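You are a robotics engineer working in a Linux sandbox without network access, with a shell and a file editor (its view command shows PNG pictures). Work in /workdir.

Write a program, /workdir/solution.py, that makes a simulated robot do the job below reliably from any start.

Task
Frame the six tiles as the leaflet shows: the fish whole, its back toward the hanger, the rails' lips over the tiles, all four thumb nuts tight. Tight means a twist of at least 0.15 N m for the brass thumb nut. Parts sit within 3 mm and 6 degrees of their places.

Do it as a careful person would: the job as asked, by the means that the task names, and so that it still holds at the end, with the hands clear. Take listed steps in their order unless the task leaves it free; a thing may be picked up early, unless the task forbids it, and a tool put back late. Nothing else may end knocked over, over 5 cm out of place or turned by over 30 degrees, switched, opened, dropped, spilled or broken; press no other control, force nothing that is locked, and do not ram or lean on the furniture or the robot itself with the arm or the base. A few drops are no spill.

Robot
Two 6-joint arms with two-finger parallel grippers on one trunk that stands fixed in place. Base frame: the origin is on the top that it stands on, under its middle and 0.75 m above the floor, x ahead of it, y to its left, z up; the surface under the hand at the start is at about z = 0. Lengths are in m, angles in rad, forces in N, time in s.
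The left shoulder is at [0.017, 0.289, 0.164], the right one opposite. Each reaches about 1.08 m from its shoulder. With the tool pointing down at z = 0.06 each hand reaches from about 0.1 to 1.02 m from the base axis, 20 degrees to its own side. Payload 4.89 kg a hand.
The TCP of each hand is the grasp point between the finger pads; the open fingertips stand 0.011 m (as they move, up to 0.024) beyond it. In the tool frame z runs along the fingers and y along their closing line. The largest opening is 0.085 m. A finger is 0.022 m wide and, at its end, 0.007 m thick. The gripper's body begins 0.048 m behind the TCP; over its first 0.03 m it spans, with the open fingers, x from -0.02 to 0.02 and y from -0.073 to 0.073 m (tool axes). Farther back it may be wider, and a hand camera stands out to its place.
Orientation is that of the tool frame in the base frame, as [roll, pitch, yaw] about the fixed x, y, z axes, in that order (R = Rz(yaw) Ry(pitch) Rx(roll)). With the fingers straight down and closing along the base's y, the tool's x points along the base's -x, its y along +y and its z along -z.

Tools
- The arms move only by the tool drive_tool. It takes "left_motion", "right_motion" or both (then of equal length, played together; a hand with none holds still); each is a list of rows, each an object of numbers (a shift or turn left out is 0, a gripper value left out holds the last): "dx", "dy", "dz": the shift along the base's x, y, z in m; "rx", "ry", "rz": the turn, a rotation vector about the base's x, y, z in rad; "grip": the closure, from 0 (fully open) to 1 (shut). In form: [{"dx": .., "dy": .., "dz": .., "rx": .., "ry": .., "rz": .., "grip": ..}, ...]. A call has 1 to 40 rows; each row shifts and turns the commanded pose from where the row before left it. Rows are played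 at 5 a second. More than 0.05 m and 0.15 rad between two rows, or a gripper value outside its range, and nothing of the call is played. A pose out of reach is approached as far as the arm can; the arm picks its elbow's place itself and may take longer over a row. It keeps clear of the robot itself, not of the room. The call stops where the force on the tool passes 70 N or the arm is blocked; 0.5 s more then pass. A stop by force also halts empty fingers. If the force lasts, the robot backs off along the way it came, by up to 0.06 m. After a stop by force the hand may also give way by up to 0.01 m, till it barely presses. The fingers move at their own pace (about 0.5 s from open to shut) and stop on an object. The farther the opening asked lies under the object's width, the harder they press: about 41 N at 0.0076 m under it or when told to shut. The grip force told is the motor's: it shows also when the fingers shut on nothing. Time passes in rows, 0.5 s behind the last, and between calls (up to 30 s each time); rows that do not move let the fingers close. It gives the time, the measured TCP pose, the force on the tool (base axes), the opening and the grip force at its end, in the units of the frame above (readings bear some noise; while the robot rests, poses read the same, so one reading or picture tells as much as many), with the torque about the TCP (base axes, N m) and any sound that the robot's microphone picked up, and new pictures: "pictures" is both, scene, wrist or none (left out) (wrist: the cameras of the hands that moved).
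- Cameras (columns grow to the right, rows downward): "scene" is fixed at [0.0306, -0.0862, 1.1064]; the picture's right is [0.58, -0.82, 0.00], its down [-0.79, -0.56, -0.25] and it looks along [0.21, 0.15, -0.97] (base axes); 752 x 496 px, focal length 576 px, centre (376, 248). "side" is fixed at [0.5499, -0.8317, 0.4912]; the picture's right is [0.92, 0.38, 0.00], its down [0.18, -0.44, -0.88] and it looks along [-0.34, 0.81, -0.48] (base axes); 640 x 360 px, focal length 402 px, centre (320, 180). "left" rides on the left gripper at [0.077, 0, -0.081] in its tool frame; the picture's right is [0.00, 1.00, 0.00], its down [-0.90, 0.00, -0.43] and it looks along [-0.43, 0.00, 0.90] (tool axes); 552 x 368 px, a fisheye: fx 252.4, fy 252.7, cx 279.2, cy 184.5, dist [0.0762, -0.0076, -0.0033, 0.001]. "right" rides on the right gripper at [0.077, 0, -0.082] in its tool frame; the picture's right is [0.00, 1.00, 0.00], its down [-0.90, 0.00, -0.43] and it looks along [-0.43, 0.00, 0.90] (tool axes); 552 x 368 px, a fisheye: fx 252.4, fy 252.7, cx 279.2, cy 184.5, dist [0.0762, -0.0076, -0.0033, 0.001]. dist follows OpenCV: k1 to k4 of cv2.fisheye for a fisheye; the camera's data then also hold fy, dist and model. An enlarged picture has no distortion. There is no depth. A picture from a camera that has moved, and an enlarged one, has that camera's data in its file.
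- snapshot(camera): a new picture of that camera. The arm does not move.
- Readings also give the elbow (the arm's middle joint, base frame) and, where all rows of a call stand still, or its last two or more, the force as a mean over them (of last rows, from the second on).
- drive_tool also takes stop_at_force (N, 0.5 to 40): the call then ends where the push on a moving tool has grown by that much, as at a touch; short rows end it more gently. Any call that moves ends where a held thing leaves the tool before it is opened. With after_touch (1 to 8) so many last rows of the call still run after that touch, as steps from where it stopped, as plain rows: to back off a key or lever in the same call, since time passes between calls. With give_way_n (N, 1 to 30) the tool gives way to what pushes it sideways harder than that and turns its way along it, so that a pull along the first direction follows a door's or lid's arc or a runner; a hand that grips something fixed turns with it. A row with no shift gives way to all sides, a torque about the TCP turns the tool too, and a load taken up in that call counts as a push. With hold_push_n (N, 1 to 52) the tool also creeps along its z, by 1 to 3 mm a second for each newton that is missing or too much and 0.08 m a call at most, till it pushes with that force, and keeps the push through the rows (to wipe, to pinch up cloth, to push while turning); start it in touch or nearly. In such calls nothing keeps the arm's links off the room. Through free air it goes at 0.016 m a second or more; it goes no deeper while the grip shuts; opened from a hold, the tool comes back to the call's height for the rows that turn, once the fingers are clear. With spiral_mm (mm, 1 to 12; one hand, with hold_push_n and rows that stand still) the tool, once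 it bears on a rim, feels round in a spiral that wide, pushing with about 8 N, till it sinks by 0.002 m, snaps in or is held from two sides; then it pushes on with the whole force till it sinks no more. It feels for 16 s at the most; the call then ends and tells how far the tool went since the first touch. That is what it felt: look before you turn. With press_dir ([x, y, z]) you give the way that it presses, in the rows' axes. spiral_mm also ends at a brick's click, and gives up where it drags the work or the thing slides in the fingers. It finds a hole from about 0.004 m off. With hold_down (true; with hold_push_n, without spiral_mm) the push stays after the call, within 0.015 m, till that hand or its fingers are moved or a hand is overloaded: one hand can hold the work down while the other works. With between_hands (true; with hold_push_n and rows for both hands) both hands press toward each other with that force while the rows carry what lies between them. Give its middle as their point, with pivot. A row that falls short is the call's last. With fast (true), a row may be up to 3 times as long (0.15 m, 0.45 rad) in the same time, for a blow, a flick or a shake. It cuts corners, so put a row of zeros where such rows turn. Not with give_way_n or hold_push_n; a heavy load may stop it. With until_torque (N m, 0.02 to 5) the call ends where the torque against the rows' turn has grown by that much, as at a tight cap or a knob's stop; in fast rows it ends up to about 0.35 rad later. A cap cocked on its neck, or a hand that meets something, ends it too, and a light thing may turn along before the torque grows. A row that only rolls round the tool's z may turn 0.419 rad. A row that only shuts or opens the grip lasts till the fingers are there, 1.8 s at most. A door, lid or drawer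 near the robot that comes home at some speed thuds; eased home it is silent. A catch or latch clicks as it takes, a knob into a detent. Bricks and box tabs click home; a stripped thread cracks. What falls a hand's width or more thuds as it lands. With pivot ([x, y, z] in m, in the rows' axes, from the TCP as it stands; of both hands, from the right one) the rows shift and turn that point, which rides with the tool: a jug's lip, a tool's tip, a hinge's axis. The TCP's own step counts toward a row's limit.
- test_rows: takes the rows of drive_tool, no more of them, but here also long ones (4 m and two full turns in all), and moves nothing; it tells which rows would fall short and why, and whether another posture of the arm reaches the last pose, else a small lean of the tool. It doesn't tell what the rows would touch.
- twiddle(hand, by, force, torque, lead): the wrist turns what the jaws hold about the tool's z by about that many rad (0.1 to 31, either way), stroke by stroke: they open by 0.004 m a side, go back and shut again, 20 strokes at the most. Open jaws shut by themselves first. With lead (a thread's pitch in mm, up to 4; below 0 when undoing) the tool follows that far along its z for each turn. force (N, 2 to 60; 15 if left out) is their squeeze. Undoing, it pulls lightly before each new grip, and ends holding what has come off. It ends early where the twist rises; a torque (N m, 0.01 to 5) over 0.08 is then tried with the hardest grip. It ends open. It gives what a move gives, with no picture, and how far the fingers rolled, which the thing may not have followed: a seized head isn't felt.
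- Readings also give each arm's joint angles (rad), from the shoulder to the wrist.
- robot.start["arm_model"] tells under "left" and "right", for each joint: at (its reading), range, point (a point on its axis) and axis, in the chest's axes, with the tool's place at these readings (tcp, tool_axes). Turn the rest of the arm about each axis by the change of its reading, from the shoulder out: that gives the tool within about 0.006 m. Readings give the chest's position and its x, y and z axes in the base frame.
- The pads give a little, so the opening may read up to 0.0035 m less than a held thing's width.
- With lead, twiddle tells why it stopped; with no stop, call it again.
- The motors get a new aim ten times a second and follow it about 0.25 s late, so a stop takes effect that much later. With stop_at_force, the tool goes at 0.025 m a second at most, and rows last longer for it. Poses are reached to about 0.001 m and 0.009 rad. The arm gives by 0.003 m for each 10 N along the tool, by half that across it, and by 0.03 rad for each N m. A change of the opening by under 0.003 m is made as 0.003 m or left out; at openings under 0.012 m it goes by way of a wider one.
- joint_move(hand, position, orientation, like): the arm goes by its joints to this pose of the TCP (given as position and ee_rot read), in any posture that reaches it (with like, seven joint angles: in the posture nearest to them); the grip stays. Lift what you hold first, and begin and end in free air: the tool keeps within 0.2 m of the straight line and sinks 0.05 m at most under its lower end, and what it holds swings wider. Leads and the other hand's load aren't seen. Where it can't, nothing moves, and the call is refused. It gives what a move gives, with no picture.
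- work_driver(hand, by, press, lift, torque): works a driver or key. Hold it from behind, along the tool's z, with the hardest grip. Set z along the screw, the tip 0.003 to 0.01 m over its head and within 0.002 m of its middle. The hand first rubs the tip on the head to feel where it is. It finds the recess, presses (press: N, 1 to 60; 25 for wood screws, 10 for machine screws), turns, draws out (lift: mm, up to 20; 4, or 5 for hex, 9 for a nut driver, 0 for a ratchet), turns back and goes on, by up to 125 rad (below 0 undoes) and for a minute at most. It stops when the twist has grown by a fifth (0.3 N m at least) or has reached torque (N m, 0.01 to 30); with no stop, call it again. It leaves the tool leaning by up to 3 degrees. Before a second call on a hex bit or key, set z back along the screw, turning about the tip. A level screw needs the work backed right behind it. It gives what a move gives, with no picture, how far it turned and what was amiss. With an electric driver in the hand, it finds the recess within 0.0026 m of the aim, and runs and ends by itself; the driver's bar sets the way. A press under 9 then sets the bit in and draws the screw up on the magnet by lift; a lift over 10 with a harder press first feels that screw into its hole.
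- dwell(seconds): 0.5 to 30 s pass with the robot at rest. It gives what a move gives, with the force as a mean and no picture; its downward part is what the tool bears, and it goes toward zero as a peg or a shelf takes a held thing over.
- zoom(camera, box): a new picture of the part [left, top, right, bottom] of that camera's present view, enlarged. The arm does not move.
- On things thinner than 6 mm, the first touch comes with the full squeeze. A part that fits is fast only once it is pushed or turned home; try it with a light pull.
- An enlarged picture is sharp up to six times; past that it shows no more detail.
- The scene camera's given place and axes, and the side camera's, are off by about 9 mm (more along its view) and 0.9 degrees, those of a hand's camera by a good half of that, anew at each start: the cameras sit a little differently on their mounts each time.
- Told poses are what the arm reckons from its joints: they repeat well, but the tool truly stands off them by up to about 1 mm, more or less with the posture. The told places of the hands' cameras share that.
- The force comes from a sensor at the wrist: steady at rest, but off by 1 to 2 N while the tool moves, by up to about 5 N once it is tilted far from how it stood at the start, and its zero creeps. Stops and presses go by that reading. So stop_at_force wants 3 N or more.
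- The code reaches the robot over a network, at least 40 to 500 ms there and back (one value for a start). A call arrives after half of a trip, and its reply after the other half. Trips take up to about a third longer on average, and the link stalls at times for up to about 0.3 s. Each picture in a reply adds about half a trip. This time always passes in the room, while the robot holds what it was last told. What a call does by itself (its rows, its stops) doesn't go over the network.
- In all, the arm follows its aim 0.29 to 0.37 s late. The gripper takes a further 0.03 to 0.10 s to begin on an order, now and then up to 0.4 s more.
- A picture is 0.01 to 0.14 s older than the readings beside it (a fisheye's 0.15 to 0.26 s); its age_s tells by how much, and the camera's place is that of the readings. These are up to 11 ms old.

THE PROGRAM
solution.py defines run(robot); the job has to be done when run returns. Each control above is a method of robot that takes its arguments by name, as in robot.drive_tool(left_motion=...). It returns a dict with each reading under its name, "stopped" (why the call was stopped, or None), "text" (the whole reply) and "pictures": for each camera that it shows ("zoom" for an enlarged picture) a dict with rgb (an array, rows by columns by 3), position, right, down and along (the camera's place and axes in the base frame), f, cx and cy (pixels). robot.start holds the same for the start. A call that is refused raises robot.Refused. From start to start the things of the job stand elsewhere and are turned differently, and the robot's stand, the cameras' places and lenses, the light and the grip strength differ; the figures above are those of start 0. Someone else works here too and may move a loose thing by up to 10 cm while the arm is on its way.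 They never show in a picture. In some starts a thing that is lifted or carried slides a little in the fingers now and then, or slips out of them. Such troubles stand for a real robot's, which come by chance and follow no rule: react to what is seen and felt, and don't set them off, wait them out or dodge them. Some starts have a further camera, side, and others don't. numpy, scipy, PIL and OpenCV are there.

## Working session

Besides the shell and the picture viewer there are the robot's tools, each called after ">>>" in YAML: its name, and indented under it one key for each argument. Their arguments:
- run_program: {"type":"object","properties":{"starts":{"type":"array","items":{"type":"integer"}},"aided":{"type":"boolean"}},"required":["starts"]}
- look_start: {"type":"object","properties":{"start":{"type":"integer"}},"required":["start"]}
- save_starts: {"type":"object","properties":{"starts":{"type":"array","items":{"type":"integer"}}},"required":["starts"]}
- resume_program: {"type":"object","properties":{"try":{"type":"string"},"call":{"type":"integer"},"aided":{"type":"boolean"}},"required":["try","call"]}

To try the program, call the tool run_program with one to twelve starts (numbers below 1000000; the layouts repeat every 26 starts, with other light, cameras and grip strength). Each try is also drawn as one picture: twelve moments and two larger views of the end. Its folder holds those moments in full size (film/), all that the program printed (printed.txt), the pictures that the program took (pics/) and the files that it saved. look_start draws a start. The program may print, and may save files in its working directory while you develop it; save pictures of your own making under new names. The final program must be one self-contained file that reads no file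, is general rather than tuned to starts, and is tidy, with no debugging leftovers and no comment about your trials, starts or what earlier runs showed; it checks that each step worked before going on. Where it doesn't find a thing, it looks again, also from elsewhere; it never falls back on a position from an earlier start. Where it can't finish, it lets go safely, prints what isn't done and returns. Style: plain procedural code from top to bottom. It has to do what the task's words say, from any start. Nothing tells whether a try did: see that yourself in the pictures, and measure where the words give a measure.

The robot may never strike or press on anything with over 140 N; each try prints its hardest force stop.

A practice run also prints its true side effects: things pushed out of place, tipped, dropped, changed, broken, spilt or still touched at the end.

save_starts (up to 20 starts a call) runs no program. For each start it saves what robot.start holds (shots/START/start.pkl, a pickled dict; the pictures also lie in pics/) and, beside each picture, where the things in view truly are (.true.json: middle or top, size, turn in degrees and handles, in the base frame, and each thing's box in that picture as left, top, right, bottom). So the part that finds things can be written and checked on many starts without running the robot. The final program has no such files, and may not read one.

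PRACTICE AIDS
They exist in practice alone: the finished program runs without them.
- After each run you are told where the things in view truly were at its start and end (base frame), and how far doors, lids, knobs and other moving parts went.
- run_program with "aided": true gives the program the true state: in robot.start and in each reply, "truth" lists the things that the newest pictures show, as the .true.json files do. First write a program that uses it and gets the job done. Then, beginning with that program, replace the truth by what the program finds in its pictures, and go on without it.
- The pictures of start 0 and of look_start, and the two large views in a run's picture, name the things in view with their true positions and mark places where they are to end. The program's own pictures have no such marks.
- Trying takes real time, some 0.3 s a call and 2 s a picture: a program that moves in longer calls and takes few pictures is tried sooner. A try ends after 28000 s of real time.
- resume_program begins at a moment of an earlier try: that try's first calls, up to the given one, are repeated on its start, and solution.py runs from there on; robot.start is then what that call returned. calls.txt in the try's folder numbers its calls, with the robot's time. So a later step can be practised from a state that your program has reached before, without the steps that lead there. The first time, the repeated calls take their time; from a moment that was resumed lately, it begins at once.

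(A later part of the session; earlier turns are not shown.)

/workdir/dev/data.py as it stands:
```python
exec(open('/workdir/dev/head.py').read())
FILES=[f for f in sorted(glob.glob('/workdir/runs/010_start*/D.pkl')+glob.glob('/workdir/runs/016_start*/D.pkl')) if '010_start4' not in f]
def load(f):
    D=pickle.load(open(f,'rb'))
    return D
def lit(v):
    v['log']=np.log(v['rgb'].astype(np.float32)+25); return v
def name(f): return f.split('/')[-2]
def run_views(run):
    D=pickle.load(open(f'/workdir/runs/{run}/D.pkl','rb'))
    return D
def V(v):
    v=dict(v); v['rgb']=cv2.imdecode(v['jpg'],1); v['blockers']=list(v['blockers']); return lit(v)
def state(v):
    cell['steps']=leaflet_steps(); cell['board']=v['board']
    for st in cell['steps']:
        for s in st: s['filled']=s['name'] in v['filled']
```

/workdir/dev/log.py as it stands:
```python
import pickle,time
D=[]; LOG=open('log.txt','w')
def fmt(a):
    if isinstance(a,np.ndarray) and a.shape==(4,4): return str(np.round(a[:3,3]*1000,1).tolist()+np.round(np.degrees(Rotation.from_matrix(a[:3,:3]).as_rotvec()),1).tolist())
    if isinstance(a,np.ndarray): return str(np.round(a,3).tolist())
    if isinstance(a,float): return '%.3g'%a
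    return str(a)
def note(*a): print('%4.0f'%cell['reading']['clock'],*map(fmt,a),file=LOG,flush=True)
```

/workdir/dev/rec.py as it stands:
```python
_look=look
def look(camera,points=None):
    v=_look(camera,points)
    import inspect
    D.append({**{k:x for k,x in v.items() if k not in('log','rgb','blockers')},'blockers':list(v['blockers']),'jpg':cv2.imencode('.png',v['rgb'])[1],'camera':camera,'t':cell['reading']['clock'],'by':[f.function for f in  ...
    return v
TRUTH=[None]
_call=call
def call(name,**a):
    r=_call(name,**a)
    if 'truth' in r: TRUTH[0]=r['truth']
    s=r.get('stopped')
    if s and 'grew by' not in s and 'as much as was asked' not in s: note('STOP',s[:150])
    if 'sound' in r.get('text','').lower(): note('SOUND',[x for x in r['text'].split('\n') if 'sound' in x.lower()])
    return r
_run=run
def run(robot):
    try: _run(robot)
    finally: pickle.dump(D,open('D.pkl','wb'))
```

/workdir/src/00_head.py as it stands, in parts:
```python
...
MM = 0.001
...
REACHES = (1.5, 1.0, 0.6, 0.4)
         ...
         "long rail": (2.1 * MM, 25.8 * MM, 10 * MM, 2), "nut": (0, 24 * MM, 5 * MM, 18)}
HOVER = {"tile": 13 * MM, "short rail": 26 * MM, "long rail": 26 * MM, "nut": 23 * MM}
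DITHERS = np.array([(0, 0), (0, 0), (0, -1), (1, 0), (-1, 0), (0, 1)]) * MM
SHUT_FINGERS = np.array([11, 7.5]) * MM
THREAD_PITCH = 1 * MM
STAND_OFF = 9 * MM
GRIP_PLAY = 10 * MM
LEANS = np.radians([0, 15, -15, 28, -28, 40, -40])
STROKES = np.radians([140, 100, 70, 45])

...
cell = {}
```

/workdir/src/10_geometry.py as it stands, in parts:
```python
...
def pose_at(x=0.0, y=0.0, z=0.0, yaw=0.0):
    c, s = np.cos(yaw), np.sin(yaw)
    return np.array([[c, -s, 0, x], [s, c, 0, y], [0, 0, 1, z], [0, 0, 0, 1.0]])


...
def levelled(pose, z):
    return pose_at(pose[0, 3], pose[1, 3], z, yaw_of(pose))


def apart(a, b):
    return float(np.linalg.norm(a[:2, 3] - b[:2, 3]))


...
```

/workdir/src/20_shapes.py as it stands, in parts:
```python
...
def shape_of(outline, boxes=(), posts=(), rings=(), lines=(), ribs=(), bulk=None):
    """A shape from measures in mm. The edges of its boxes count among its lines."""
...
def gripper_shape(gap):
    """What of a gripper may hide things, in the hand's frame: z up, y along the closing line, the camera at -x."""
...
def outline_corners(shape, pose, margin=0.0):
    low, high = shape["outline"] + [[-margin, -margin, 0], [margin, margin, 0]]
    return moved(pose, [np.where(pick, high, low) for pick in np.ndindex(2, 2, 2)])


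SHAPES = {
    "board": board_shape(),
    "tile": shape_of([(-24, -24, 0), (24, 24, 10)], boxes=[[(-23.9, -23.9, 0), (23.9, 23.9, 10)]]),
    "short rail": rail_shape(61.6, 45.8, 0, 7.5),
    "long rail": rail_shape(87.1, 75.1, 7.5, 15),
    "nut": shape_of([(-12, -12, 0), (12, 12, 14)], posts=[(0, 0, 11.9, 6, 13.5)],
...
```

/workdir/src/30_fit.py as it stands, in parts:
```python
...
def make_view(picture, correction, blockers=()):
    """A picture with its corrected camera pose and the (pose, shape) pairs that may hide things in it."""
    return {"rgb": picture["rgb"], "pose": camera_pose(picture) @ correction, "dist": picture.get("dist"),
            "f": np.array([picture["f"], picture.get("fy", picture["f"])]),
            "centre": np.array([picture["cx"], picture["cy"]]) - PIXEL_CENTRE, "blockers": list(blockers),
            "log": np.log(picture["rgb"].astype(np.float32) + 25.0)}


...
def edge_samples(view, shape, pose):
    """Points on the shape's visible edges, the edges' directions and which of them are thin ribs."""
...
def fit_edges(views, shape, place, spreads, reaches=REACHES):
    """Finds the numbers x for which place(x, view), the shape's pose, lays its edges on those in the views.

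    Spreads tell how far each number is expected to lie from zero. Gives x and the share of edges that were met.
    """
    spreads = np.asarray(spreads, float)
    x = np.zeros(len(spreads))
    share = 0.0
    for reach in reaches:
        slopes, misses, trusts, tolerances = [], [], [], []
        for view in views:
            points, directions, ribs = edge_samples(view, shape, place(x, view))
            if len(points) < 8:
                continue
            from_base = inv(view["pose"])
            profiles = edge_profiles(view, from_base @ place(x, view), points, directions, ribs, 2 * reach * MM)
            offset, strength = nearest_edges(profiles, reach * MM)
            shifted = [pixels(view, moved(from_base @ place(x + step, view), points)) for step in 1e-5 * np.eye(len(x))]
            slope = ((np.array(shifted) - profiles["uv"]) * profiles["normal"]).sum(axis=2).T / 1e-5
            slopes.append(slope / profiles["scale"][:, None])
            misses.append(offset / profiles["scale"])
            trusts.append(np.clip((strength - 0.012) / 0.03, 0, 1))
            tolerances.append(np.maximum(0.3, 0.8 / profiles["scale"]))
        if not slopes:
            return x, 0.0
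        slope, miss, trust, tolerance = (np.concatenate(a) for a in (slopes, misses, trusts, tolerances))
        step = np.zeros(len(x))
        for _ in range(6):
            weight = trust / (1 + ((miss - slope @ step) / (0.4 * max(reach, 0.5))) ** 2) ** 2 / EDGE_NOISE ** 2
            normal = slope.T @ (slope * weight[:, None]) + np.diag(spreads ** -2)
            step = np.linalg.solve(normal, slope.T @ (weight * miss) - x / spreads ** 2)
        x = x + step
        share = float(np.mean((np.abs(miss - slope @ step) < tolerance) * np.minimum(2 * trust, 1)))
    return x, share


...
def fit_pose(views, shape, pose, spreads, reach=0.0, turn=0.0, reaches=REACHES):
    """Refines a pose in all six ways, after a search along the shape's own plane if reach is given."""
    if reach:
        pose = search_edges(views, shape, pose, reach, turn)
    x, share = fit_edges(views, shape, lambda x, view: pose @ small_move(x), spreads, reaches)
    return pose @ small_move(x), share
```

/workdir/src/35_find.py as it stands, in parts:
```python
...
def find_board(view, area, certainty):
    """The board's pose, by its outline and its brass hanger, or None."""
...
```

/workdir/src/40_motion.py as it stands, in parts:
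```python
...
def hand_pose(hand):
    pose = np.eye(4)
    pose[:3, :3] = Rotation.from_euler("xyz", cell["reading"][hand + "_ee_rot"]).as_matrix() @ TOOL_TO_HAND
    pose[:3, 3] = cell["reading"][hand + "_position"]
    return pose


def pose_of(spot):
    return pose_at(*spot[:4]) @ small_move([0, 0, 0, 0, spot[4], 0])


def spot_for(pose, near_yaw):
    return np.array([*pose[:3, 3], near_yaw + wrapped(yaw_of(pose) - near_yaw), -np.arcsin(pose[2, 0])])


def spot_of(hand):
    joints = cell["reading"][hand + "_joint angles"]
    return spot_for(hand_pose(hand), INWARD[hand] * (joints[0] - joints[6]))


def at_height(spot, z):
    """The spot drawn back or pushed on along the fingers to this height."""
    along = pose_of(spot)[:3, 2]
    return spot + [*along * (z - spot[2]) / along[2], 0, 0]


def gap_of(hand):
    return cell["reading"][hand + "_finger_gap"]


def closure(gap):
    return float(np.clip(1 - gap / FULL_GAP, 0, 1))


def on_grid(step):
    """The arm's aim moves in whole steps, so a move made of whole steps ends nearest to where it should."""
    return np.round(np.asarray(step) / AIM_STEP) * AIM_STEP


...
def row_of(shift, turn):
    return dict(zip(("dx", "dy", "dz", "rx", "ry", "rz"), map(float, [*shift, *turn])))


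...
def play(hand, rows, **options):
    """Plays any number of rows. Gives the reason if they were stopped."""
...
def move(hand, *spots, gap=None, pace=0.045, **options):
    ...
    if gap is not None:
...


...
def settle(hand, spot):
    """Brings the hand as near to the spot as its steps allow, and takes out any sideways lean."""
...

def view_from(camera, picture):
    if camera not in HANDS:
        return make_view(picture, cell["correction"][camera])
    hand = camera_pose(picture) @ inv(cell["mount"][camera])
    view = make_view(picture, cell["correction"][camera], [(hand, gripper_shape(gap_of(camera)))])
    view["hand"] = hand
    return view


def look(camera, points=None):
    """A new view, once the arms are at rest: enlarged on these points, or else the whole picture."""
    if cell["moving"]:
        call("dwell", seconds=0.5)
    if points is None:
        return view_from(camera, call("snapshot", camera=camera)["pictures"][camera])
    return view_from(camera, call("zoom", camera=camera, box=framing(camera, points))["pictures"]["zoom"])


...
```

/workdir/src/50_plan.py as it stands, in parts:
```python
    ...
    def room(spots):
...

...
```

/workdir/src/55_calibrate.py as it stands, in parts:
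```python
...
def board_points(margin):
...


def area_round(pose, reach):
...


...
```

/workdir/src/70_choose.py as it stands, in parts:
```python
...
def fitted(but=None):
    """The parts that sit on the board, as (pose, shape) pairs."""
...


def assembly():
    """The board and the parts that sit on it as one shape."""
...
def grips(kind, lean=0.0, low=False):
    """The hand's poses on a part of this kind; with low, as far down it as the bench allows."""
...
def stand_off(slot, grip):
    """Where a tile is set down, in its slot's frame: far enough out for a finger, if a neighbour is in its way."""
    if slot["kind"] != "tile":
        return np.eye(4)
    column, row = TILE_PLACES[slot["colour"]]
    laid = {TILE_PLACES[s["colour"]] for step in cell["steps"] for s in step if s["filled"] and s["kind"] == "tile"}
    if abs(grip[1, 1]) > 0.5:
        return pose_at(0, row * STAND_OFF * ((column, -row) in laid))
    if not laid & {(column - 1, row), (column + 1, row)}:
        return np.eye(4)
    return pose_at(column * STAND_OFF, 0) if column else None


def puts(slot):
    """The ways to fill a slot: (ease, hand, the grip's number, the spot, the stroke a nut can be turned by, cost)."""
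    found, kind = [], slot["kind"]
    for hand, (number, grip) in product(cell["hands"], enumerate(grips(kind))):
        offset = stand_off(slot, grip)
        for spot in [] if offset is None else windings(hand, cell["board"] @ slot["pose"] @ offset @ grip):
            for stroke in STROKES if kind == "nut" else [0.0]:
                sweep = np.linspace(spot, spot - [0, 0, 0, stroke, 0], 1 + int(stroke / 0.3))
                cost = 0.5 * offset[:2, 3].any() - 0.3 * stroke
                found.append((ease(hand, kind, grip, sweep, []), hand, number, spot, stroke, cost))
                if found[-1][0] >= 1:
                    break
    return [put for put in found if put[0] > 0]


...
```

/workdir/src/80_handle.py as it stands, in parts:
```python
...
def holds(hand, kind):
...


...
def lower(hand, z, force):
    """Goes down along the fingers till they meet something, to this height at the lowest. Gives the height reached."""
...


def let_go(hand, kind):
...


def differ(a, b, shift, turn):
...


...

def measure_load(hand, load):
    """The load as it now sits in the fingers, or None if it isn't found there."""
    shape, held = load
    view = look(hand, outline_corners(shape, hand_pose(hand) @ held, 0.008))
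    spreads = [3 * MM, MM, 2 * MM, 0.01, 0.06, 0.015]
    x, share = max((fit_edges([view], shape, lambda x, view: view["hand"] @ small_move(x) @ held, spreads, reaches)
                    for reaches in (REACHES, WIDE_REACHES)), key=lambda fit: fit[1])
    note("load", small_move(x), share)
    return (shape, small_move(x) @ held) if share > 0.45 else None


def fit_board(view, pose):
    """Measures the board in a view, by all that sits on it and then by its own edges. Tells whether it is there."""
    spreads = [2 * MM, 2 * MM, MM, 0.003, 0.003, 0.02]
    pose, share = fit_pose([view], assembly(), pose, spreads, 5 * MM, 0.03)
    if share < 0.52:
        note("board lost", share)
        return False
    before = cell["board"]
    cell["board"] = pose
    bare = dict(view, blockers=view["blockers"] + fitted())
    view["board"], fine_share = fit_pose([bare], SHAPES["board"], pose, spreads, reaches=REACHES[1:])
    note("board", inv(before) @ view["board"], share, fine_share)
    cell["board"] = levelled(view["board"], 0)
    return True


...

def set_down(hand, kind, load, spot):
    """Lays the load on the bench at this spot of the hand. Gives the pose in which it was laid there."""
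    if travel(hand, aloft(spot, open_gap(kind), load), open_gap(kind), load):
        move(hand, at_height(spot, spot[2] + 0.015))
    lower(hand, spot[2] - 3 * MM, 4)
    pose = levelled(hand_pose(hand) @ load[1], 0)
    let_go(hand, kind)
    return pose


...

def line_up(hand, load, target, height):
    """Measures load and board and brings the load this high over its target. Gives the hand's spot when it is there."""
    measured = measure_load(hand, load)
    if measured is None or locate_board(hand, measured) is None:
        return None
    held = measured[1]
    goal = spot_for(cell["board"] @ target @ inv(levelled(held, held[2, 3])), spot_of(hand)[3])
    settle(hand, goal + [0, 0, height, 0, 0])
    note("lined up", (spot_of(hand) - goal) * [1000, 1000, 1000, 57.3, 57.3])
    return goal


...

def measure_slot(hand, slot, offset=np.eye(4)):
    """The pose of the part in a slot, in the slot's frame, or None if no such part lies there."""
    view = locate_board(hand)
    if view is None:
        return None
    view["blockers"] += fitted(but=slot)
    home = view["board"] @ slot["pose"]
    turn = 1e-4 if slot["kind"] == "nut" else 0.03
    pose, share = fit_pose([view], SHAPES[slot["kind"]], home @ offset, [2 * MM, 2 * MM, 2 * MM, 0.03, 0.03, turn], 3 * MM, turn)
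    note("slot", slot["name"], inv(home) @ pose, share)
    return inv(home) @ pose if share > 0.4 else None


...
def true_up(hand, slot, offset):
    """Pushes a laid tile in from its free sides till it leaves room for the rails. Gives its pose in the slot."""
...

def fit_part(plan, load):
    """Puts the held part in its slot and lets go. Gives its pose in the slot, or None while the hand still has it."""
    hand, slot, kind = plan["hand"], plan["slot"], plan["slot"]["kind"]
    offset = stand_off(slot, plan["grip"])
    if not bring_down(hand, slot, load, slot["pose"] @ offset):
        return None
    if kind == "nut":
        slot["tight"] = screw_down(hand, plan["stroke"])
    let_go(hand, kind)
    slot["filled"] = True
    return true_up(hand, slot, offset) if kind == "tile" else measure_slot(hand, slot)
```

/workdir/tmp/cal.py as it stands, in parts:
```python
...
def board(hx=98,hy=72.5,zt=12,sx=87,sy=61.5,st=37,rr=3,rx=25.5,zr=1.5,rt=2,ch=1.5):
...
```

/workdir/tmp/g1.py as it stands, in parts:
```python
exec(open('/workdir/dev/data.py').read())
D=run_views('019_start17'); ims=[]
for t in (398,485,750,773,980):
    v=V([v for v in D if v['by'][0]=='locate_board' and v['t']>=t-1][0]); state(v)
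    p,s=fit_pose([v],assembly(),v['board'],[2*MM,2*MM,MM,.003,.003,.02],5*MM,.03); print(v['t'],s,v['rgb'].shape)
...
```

View /workdir/tmp/a.png

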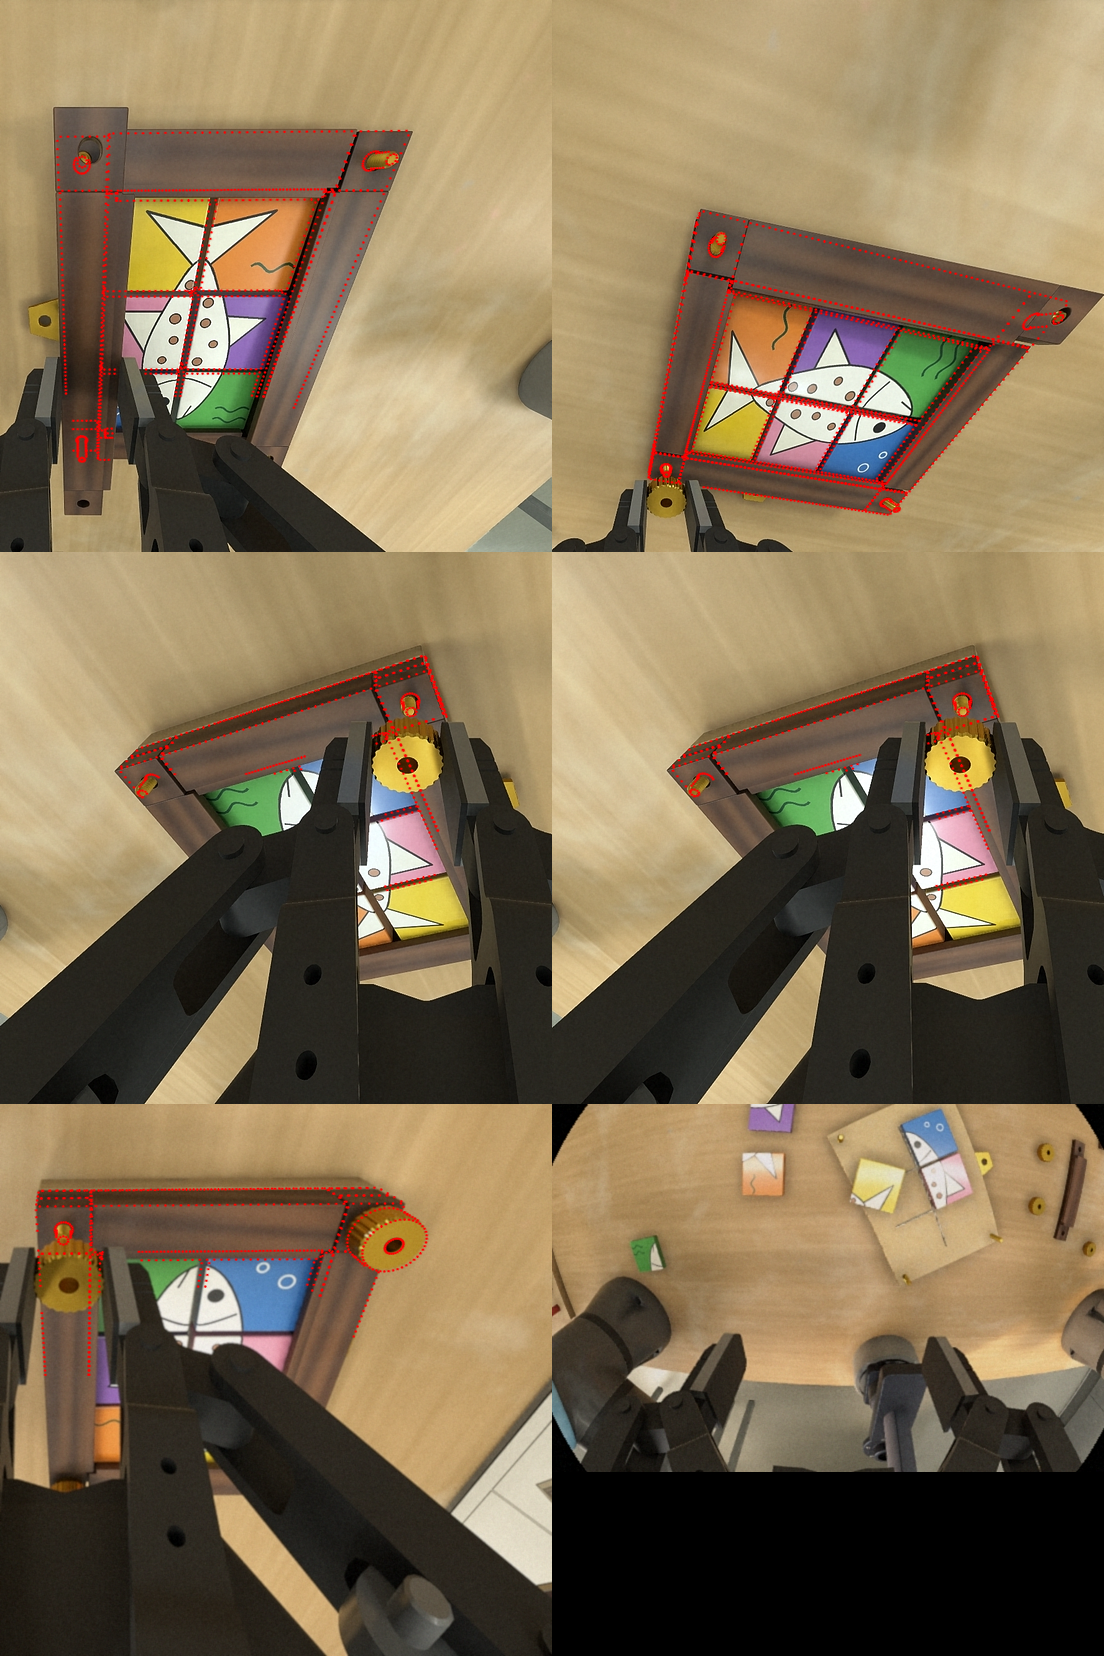

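```bash
cd /workdir && python3 - <<'EOF'
p='src/30_fit.py'; t=open(p).read()
t=t.replace('''    Spreads tell how far each number is expected to lie from zero. Gives x and the share of edges that were met.
''','''    Spreads tell how far each number is expected to lie from zero. Gives x and the share of edges that were met,
    which is judged the more strictly the smaller the last reach is.
''')
t=t.replace('tolerances.append(np.maximum(0.3, 0.8 / profiles["scale"]))','tolerances.append(np.maximum(0.75 * reach, 0.8 / profiles["scale"]))')
open(p,'w').write(t)
EOF
cat > tmp/g2.py <<'EOF'
exec(open('/workdir/dev/data.py').read())
D=run_views('019_start17'); rng=np.random.default_rng(0)
L=[v for v in D if v['by'][0]=='locate_board' and v['dist'] is None and v['t']<940]
sp=[2*MM,2*MM,MM,.003,.003,.02]
for v in L[::3]:
    i=[k for k,u in enumerate(D) if u is v][0]; u=D[i-1]
    v=V(v); state(v); A=assembly()
    if u['by'][0]=='measure_load':
        kind=[s for st in cell['steps'] for s in st if not s['filled']][0]['kind']
        u=V(u); best=max(((fit_pose([u],SHAPES[kind],u['hand']@inv(g),[.002]*3+[.02]*3)) for g in grips(kind)[:2]),key=lambda f:f[1])
        v['blockers'].append((best[0],SHAPES[kind]))
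    p,s=fit_pose([v],A,v['board'],sp,5*MM,.03); s1=fit_pose([v],A,p,sp,reaches=(1.5,1.0))[1]
    F=[]
    for k in range(10):
        d=rng.normal(size=2); d*=rng.choice([.008,.012,.02,.05])/np.linalg.norm(d); d*=rng.choice([[1,1],[1,.1],[.1,1]])
        q,f=fit_pose([v],A,p@pose_at(*d,0,rng.choice([0,.1])*rng.normal()),sp,5*MM,.03)
        if apart(q,p)>.002: F.append((f,fit_pose([v],A,q,sp,reaches=(1.5,1.0))[1]))
    print(round(v['t']),len(v['filled']),len(edge_samples(v,A,p)[0]),np.round([s,s1],2),np.round(np.max(F,axis=0),2))
EOF
OMP_NUM_THREADS=1 python3 tmp/g2.py
```

```text
148 0 293 [0.99 1.  ] [0.59 0.6 ]
169 1 208 [0.85 0.91] [0.47 0.54]
196 2 440 [0.64 0.94] [0.44 0.63]
227 3 311 [0.84 0.89] [0.35 0.38]
252 4 406 [0.78 0.86] [0.45 0.65]
270 5 563 [0.65 0.82] [0.41 0.51]
300 5 660 [0.71 0.78] [0.39 0.44]
328 6 563 [0.73 0.81] [0.44 0.49]
354 7 781 [0.66 0.74] [0.56 0.63]
377 8 514 [0.59 0.79] [0.38 0.52]
398 9 584 [0.42 0.54] [0.36 0.49]
454 9 589 [0.45 0.56] [0.45 0.58]
478 10 580 [0.64 0.81] [0.58 0.69]
614 11 947 [0.73 0.74] [0.59 0.63]
744 12 1516 [0.64 0.64] [0.53 0.57]
773 12 422 [0.65 0.89] [0.59 0.76]
803 12 418 [0.69 0.89] [0.55 0.71]
```

```bash
cd /workdir && python3 - <<'EOF'
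p='src/30_fit.py'; t=open(p).read()
t=t.replace('''    Spreads tell how far each number is expected to lie from zero. Gives x and the share of edges that were met,
    which is judged the more strictly the smaller the last reach is.
''','''    Spreads tell how far each number is expected to lie from zero. Gives x and the share of edges that were met:
    of those along the shape or those across it, whichever is less, and the stricter the smaller the last reach is.
''')
t=t.replace('slopes, misses, trusts, tolerances = [], [], [], []','slopes, misses, trusts, tolerances, ways = [], [], [], [], []')
t=t.replace('''0.8 / profiles["scale"]))
''','''0.8 / profiles["scale"]))
            ways.append(directions[:, :2] ** 2 + directions[:, 2:] ** 2)
''')
t=t.replace('slope, miss, trust, tolerance = (np.concatenate(a) for a in (slopes, misses, trusts, tolerances))','slope, miss, trust, tolerance, way = (np.concatenate(a) for a in (slopes, misses, trusts, tolerances, ways))')
t=t.replace('''        share = float(np.mean((np.abs(miss - slope @ step) < tolerance) * np.minimum(2 * trust, 1)))
''','''        met = (np.abs(miss - slope @ step) < tolerance) * np.minimum(2 * trust, 1)
        share = float(((met @ way + 8 * met.mean()) / (way.sum(axis=0) + 8)).min())
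''')
open(p,'w').write(t)
EOF
OMP_NUM_THREADS=1 python3 tmp/g2.py
```

```text
148 0 293 [0.99 1.  ] [0.34 0.43]
169 1 208 [0.82 0.88] [0.3  0.38]
196 2 440 [0.57 0.91] [0.32 0.43]
227 3 311 [0.8  0.87] [0.19 0.22]
252 4 406 [0.78 0.85] [0.44 0.64]
270 5 563 [0.63 0.81] [0.37 0.44]
300 5 660 [0.66 0.74] [0.27 0.31]
328 6 563 [0.71 0.8 ] [0.32 0.43]
354 7 781 [0.58 0.67] [0.42 0.52]
377 8 514 [0.56 0.77] [0.25 0.35]
398 9 584 [0.36 0.45] [0.32 0.43]
454 9 589 [0.35 0.43] [0.33 0.45]
478 10 580 [0.57 0.76] [0.51 0.59]
614 11 947 [0.71 0.72] [0.55 0.57]
744 12 1516 [0.59 0.58] [0.49 0.51]
773 12 422 [0.54 0.88] [0.52 0.66]
803 12 418 [0.55 0.87] [0.36 0.65]
```

```bash
cd /workdir && python3 - <<'EOF'
p='src/00_head.py'; t=open(p).read()
t=t.replace('''HOVER = {"tile": 13 * MM, "short rail": 26 * MM, "long rail": 26 * MM, "nut": 23 * MM}
DITHERS = np.array([(0, 0), (0, 0), (0, -1), (1, 0), (-1, 0), (0, 1)]) * MM
SHUT_FINGERS = np.array([11, 7.5]) * MM
''','''HOVER = {"tile": 13 * MM, "short rail": 30 * MM, "long rail": 26 * MM, "nut": 23 * MM}
DITHERS = np.array([(0, 0), (1, 0), (-1, 0), (0, 1), (0, -1)]) * MM
SHUT_FINGERS = np.array([11, 9.8]) * MM
''')
open(p,'w').write(t)

p='src/20_shapes.py'; t=open(p).read()
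t=t.replace('''    "tile": shape_of(''','''    "stud": shape_of([(-3, -3, 0), (3, 3, 8.1)], posts=[(0, 0, 2.85, 0.5, 6.5)], rings=[(0, 0, 8.1, 1.9, 20)]),
    "tile": shape_of(''')
open(p,'w').write(t)

p='src/70_choose.py'; t=open(p).read()
t=t.replace('''    if abs(grip[1, 1]) > 0.5:
        return pose_at(0, row * STAND_OFF * ((column, -row) in laid))
    if not laid & {(column - 1, row), (column + 1, row)}:
        return np.eye(4)
    return pose_at(column * STAND_OFF, 0) if column else None
''','''    along_y = abs(grip[1, 1]) > 0.5
    cramped = laid & ({(column, -row)} if along_y else {(column - 1, row), (column + 1, row)})
    out = np.array([0, row] if along_y else [column, 0]) * STAND_OFF * bool(cramped)
    return None if cramped and not out.any() else pose_at(*out + np.array([column, row]) * 0.3 * MM)
''')
t=t.replace('cost = 0.5 * offset[:2, 3].any() - 0.3 * stroke','cost = 0.5 * np.linalg.norm(offset[:2, 3]) / STAND_OFF - 0.3 * stroke')
open(p,'w').write(t)

p='src/80_handle.py'; t=open(p).read()
i=t.index('def fit_board'); j=t.index('def set_down')
t=t[:i]+'''def match_board(view, guess):
    """The pose near the guess at which the board, with all that sits on it, matches the view best; and how well."""
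    return max((fit_pose([view], assembly(), guess, BOARD_SPREADS, reach, turn, REACHES[:2])
                for reach, turn in ((4 * MM, 0.02), (14 * MM, 0.06))), key=lambda fit: fit[1])


def spot_board(view):
    """The like for a board that may lie anywhere in the view."""
    guess = find_board(view, area_round(cell["board"], 0.25), 0.3)
    return (None, 0.0) if guess is None else match_board(view, guess)


def locate_board(hand, load=None):
    """Measures the board anew from where the hand is. Gives the view, or None if it doesn't show the board."""
    view = look(hand, board_points(0.008), load)
    pose, share = match_board(view, cell["board"])
    if share < 0.7:
        whole = look(hand, None, load)
        elsewhere, better = spot_board(whole)
        note("board doubtful", share, better)
        if better > max(share, match_board(whole, pose)[1]) + 0.05:
            view, pose, share = whole, elsewhere, better
    if share < 0.4:
        return None
    before, cell["board"] = cell["board"], pose
    bare = dict(view, blockers=view["blockers"] + fitted())
    fine, fine_share = fit_pose([bare], SHAPES["board"], pose, BOARD_SPREADS, reaches=REACHES[1:])
    view["board"] = fine if fine_share > 0.6 else pose
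    note("board", inv(before) @ view["board"], share, fine_share, (inv(pose) @ fine)[:3, 3] * 1000)
    cell["board"] = levelled(view["board"], 0)
    return view


'''+t[j:]
i=t.index('def line_up'); j=t.index('def measure_slot')
t=t[:i]+'''def line_up(hand, kind, load, target):
    """Measures load and board and brings the load over its target. Gives the hand's spot for it to sit there."""
    before, load = cell["board"], measure_load(hand, load)
    view = load and locate_board(hand, load)
    if view is None or differ(before, cell["board"], 0.015, 0.15):
        return None
    place = view["board"] @ target
    if kind == "nut":
        close = look(hand, outline_corners(SHAPES["stud"], place, 0.008), load)
        stud, share = fit_pose([close], SHAPES["stud"], place, [MM, MM, 1e-5, 1e-4, 1e-4, 1e-4], 1.5 * MM)
        note("stud fit", inv(hand_pose(hand)) @ stud @ inv(place) @ hand_pose(hand), share)
        place = stud if share > 0.6 else place
    goal = spot_for(levelled(place, target[2, 3]) @ inv(levelled(load[1], load[1][2, 3])), spot_of(hand)[3])
    settle(hand, goal + [0, 0, HOVER[kind], 0, 0])
    return goal


def seat_tile(hand, goal):
    left = lower(hand, goal[2] - 3 * MM, 4) - goal[2]
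    note("down", left * 1000, (spot_of(hand) - goal)[:2] * 1000)
    return left < 0.4 * MM


def seat_rail(hand, goal, outward):
    """Slips a rail over its studs and draws it outward against them, where the laps of all four have room."""
    if lower(hand, goal[2] + 11.5 * MM, 4) > goal[2] + 13 * MM:
        note("on studs", (spot_of(hand) - goal) * 1000)
        return False
    move(hand, spot_of(hand) + [*1.5 * MM * outward, 0, 0])
    left = lower(hand, goal[2] - 3 * MM, 10) - goal[2]
    note("down", left * 1000, cell["reading"][hand + "_ft_force"])
    return left < 1.5 * MM


def seat_nut(hand, goal):
    """Feels a nut on to its stud: it is on when it sinks deeper than it does at a touch beside its hole."""
    def touch(x, y):
        above = goal + [*pose_of(goal)[:3, :2] @ [x, y], 0, 0] + [0, 0, 12 * MM, 0, 0]
        move(hand, at_height(spot_of(hand), above[2]))
        settle(hand, above)
        z = lower(hand, goal[2] + 2 * MM, 3)
        note("touch", x * 1000, y * 1000, (z - goal[2]) * 1000)
        return z

    on_tip = touch(0, 4 * MM)
    return any(on_tip - touch(*1.4 * dither) > 1.5 * MM for dither in DITHERS)


def bring_down(hand, slot, load, target):
    """Lowers the load into its place, measuring anew and aiming a little aside when it catches. Tells whether it sits."""
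    kind = slot["kind"]
    if line_up(hand, kind, load, target) is None:
        return False
    for dither in np.zeros((2, 2)) if kind == "nut" else [(0, 0), *0.8 * DITHERS]:
        goal = line_up(hand, kind, load, target @ pose_at(*dither))
        if goal is None or not holds(hand, kind):
            return False
        if (seat_nut(hand, goal) if kind == "nut" else seat_tile(hand, goal) if kind == "tile"
                else seat_rail(hand, goal, -(cell["board"] @ target)[:3, 1])):
            return True
        move(hand, at_height(spot_of(hand), goal[2] + HOVER[kind]))
    return False


def twist(hand, angle, pace, torque):
    """Turns the gripped nut clockwise. Gives how far it went and whether the torque ended it."""
    start, count = spot_of(hand)[3], int(np.ceil(angle / pace))
    stopped = play(hand, [{"rz": -angle / count}] * count, until_torque=torque)
    return start - spot_of(hand)[3], "torque grew" in (stopped or "")


def grip_anew(hand, start, z, gap):
    """Lets go of the nut, turns back to the stroke's start and grips again at this height."""
    back = on_grid(np.array([*start[:2], z, *start[3:]]) - spot_of(hand))
    count = max(1, int(np.ceil(abs(back[3]) / 0.4)))
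    play(hand, [{"grip": closure(0.031)}] + [{"rz": back[3] / count}] * count
         + [row_of([*back[:2] * (np.abs(back[:2]) > 1.5 * MM), min(0.0, back[2])], [0, 0, 0]), {"grip": closure(gap)}])


def run_down(hand, stroke):
    """Runs a nut down its stud in quick strokes with a light grip. Tells whether it came to bear."""
    start, total = spot_of(hand), 0.0
    play(hand, [{"dz": -MM}])
    for _ in range(int(LONGEST_RUN / stroke) + 1):
        turned, bears = twist(hand, stroke, 0.4, 0.15)
        total += turned
        grip_anew(hand, start, start[2] - total / (2 * np.pi) * THREAD_PITCH, 0 if bears else 0.021)
        if bears or not holds(hand, "nut"):
            break
    note("run down", total, bears, (spot_of(hand) - start) * 1000)
    return bears


def tighten(hand, stroke):
    """Turns a nut slowly with the hardest grip. Tells whether it withstood the torque twice running."""
    start, firm = spot_of(hand), 0
    for torque in TORQUES:
        turned, withstood = twist(hand, min(stroke, 0.6), 0.087, torque)
        note("tighten", torque, turned, withstood, cell["reading"][hand + "_moment"])
        firm = firm + 1 if withstood else 0
        if firm == 2:
            return True
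        grip_anew(hand, start, start[2], 0)
    return False


'''+t[j:]
i=t.index('def fit_part')
t=t[:i]+'''def fit_part(plan, load):
    """Puts the held part in its slot and lets go. Gives its pose in the slot, or None while the hand still has it."""
    hand, slot, kind = plan["hand"], plan["slot"], plan["slot"]["kind"]
    target = inv(cell["board"]) @ pose_of(plan["put"]) @ inv(plan["grip"])
    if not bring_down(hand, slot, load, target):
        return None
    if kind == "nut":
        slot["tight"] = run_down(hand, plan["stroke"]) and tighten(hand, plan["stroke"])
    let_go(hand, kind)
    slot["filled"] = True
    return true_up(hand, slot, inv(slot["pose"]) @ target) if kind == "tile" else measure_slot(hand, slot)
'''
open(p,'w').write(t)

p='src/00_head.py'; t=open(p).read()
t=t.replace('''THREAD_PITCH = 1 * MM
''','''THREAD_PITCH = 1 * MM
LONGEST_RUN = 50
TORQUES = (0.25, 0.25, 0.25, 0.22, 0.22, 0.19, 0.19)
BOARD_SPREADS = [2 * MM, 2 * MM, MM, 0.003, 0.003, 0.02]
''')
open(p,'w').write(t)

p='src/40_motion.py'; t=open(p).read()
t=t.replace('''def view_from(camera, picture):
''','''def view_from(camera, picture, load):
''').replace('''    view = make_view(picture, cell["correction"][camera], [(hand, gripper_shape(gap_of(camera)))])
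''','''    blockers = [(hand, gripper_shape(gap_of(camera)))] + ([(hand @ load[1], load[0])] if load else [])
    view = make_view(picture, cell["correction"][camera], blockers)
''').replace('def look(camera, points=None):','def look(camera, points=None, load=None):').replace('["pictures"][camera])','["pictures"][camera], load)').replace('["pictures"]["zoom"])','["pictures"]["zoom"], load)')
open(p,'w').write(t)
p='dev/rec.py'; t=open(p).read()
t=t.replace('def look(camera,points=None):\n    v=_look(camera,points)','def look(camera,points=None,load=None):\n    v=_look(camera,points,load)')
t+='''
_search=search
def search(found,near=None):
    if near is None: return _search(found,near)
    n=[0]
    def f():
        n[0]+=1
        if n[0]>3 and not found(): raise StopIteration
        return found()
    try: return _search(f,near)
    except (StopIteration,RuntimeError): 
        note('GIVE UP'); raise SystemExit
'''
t=t.replace("    try: _run(robot)\n","    try: _run(robot)\n    except SystemExit: print('gave up')\n")
open(p,'w').write(t)
EOF
dev/build.sh dev/truth.py dev/log.py dev/rec.py
```

```text
(no output)
```

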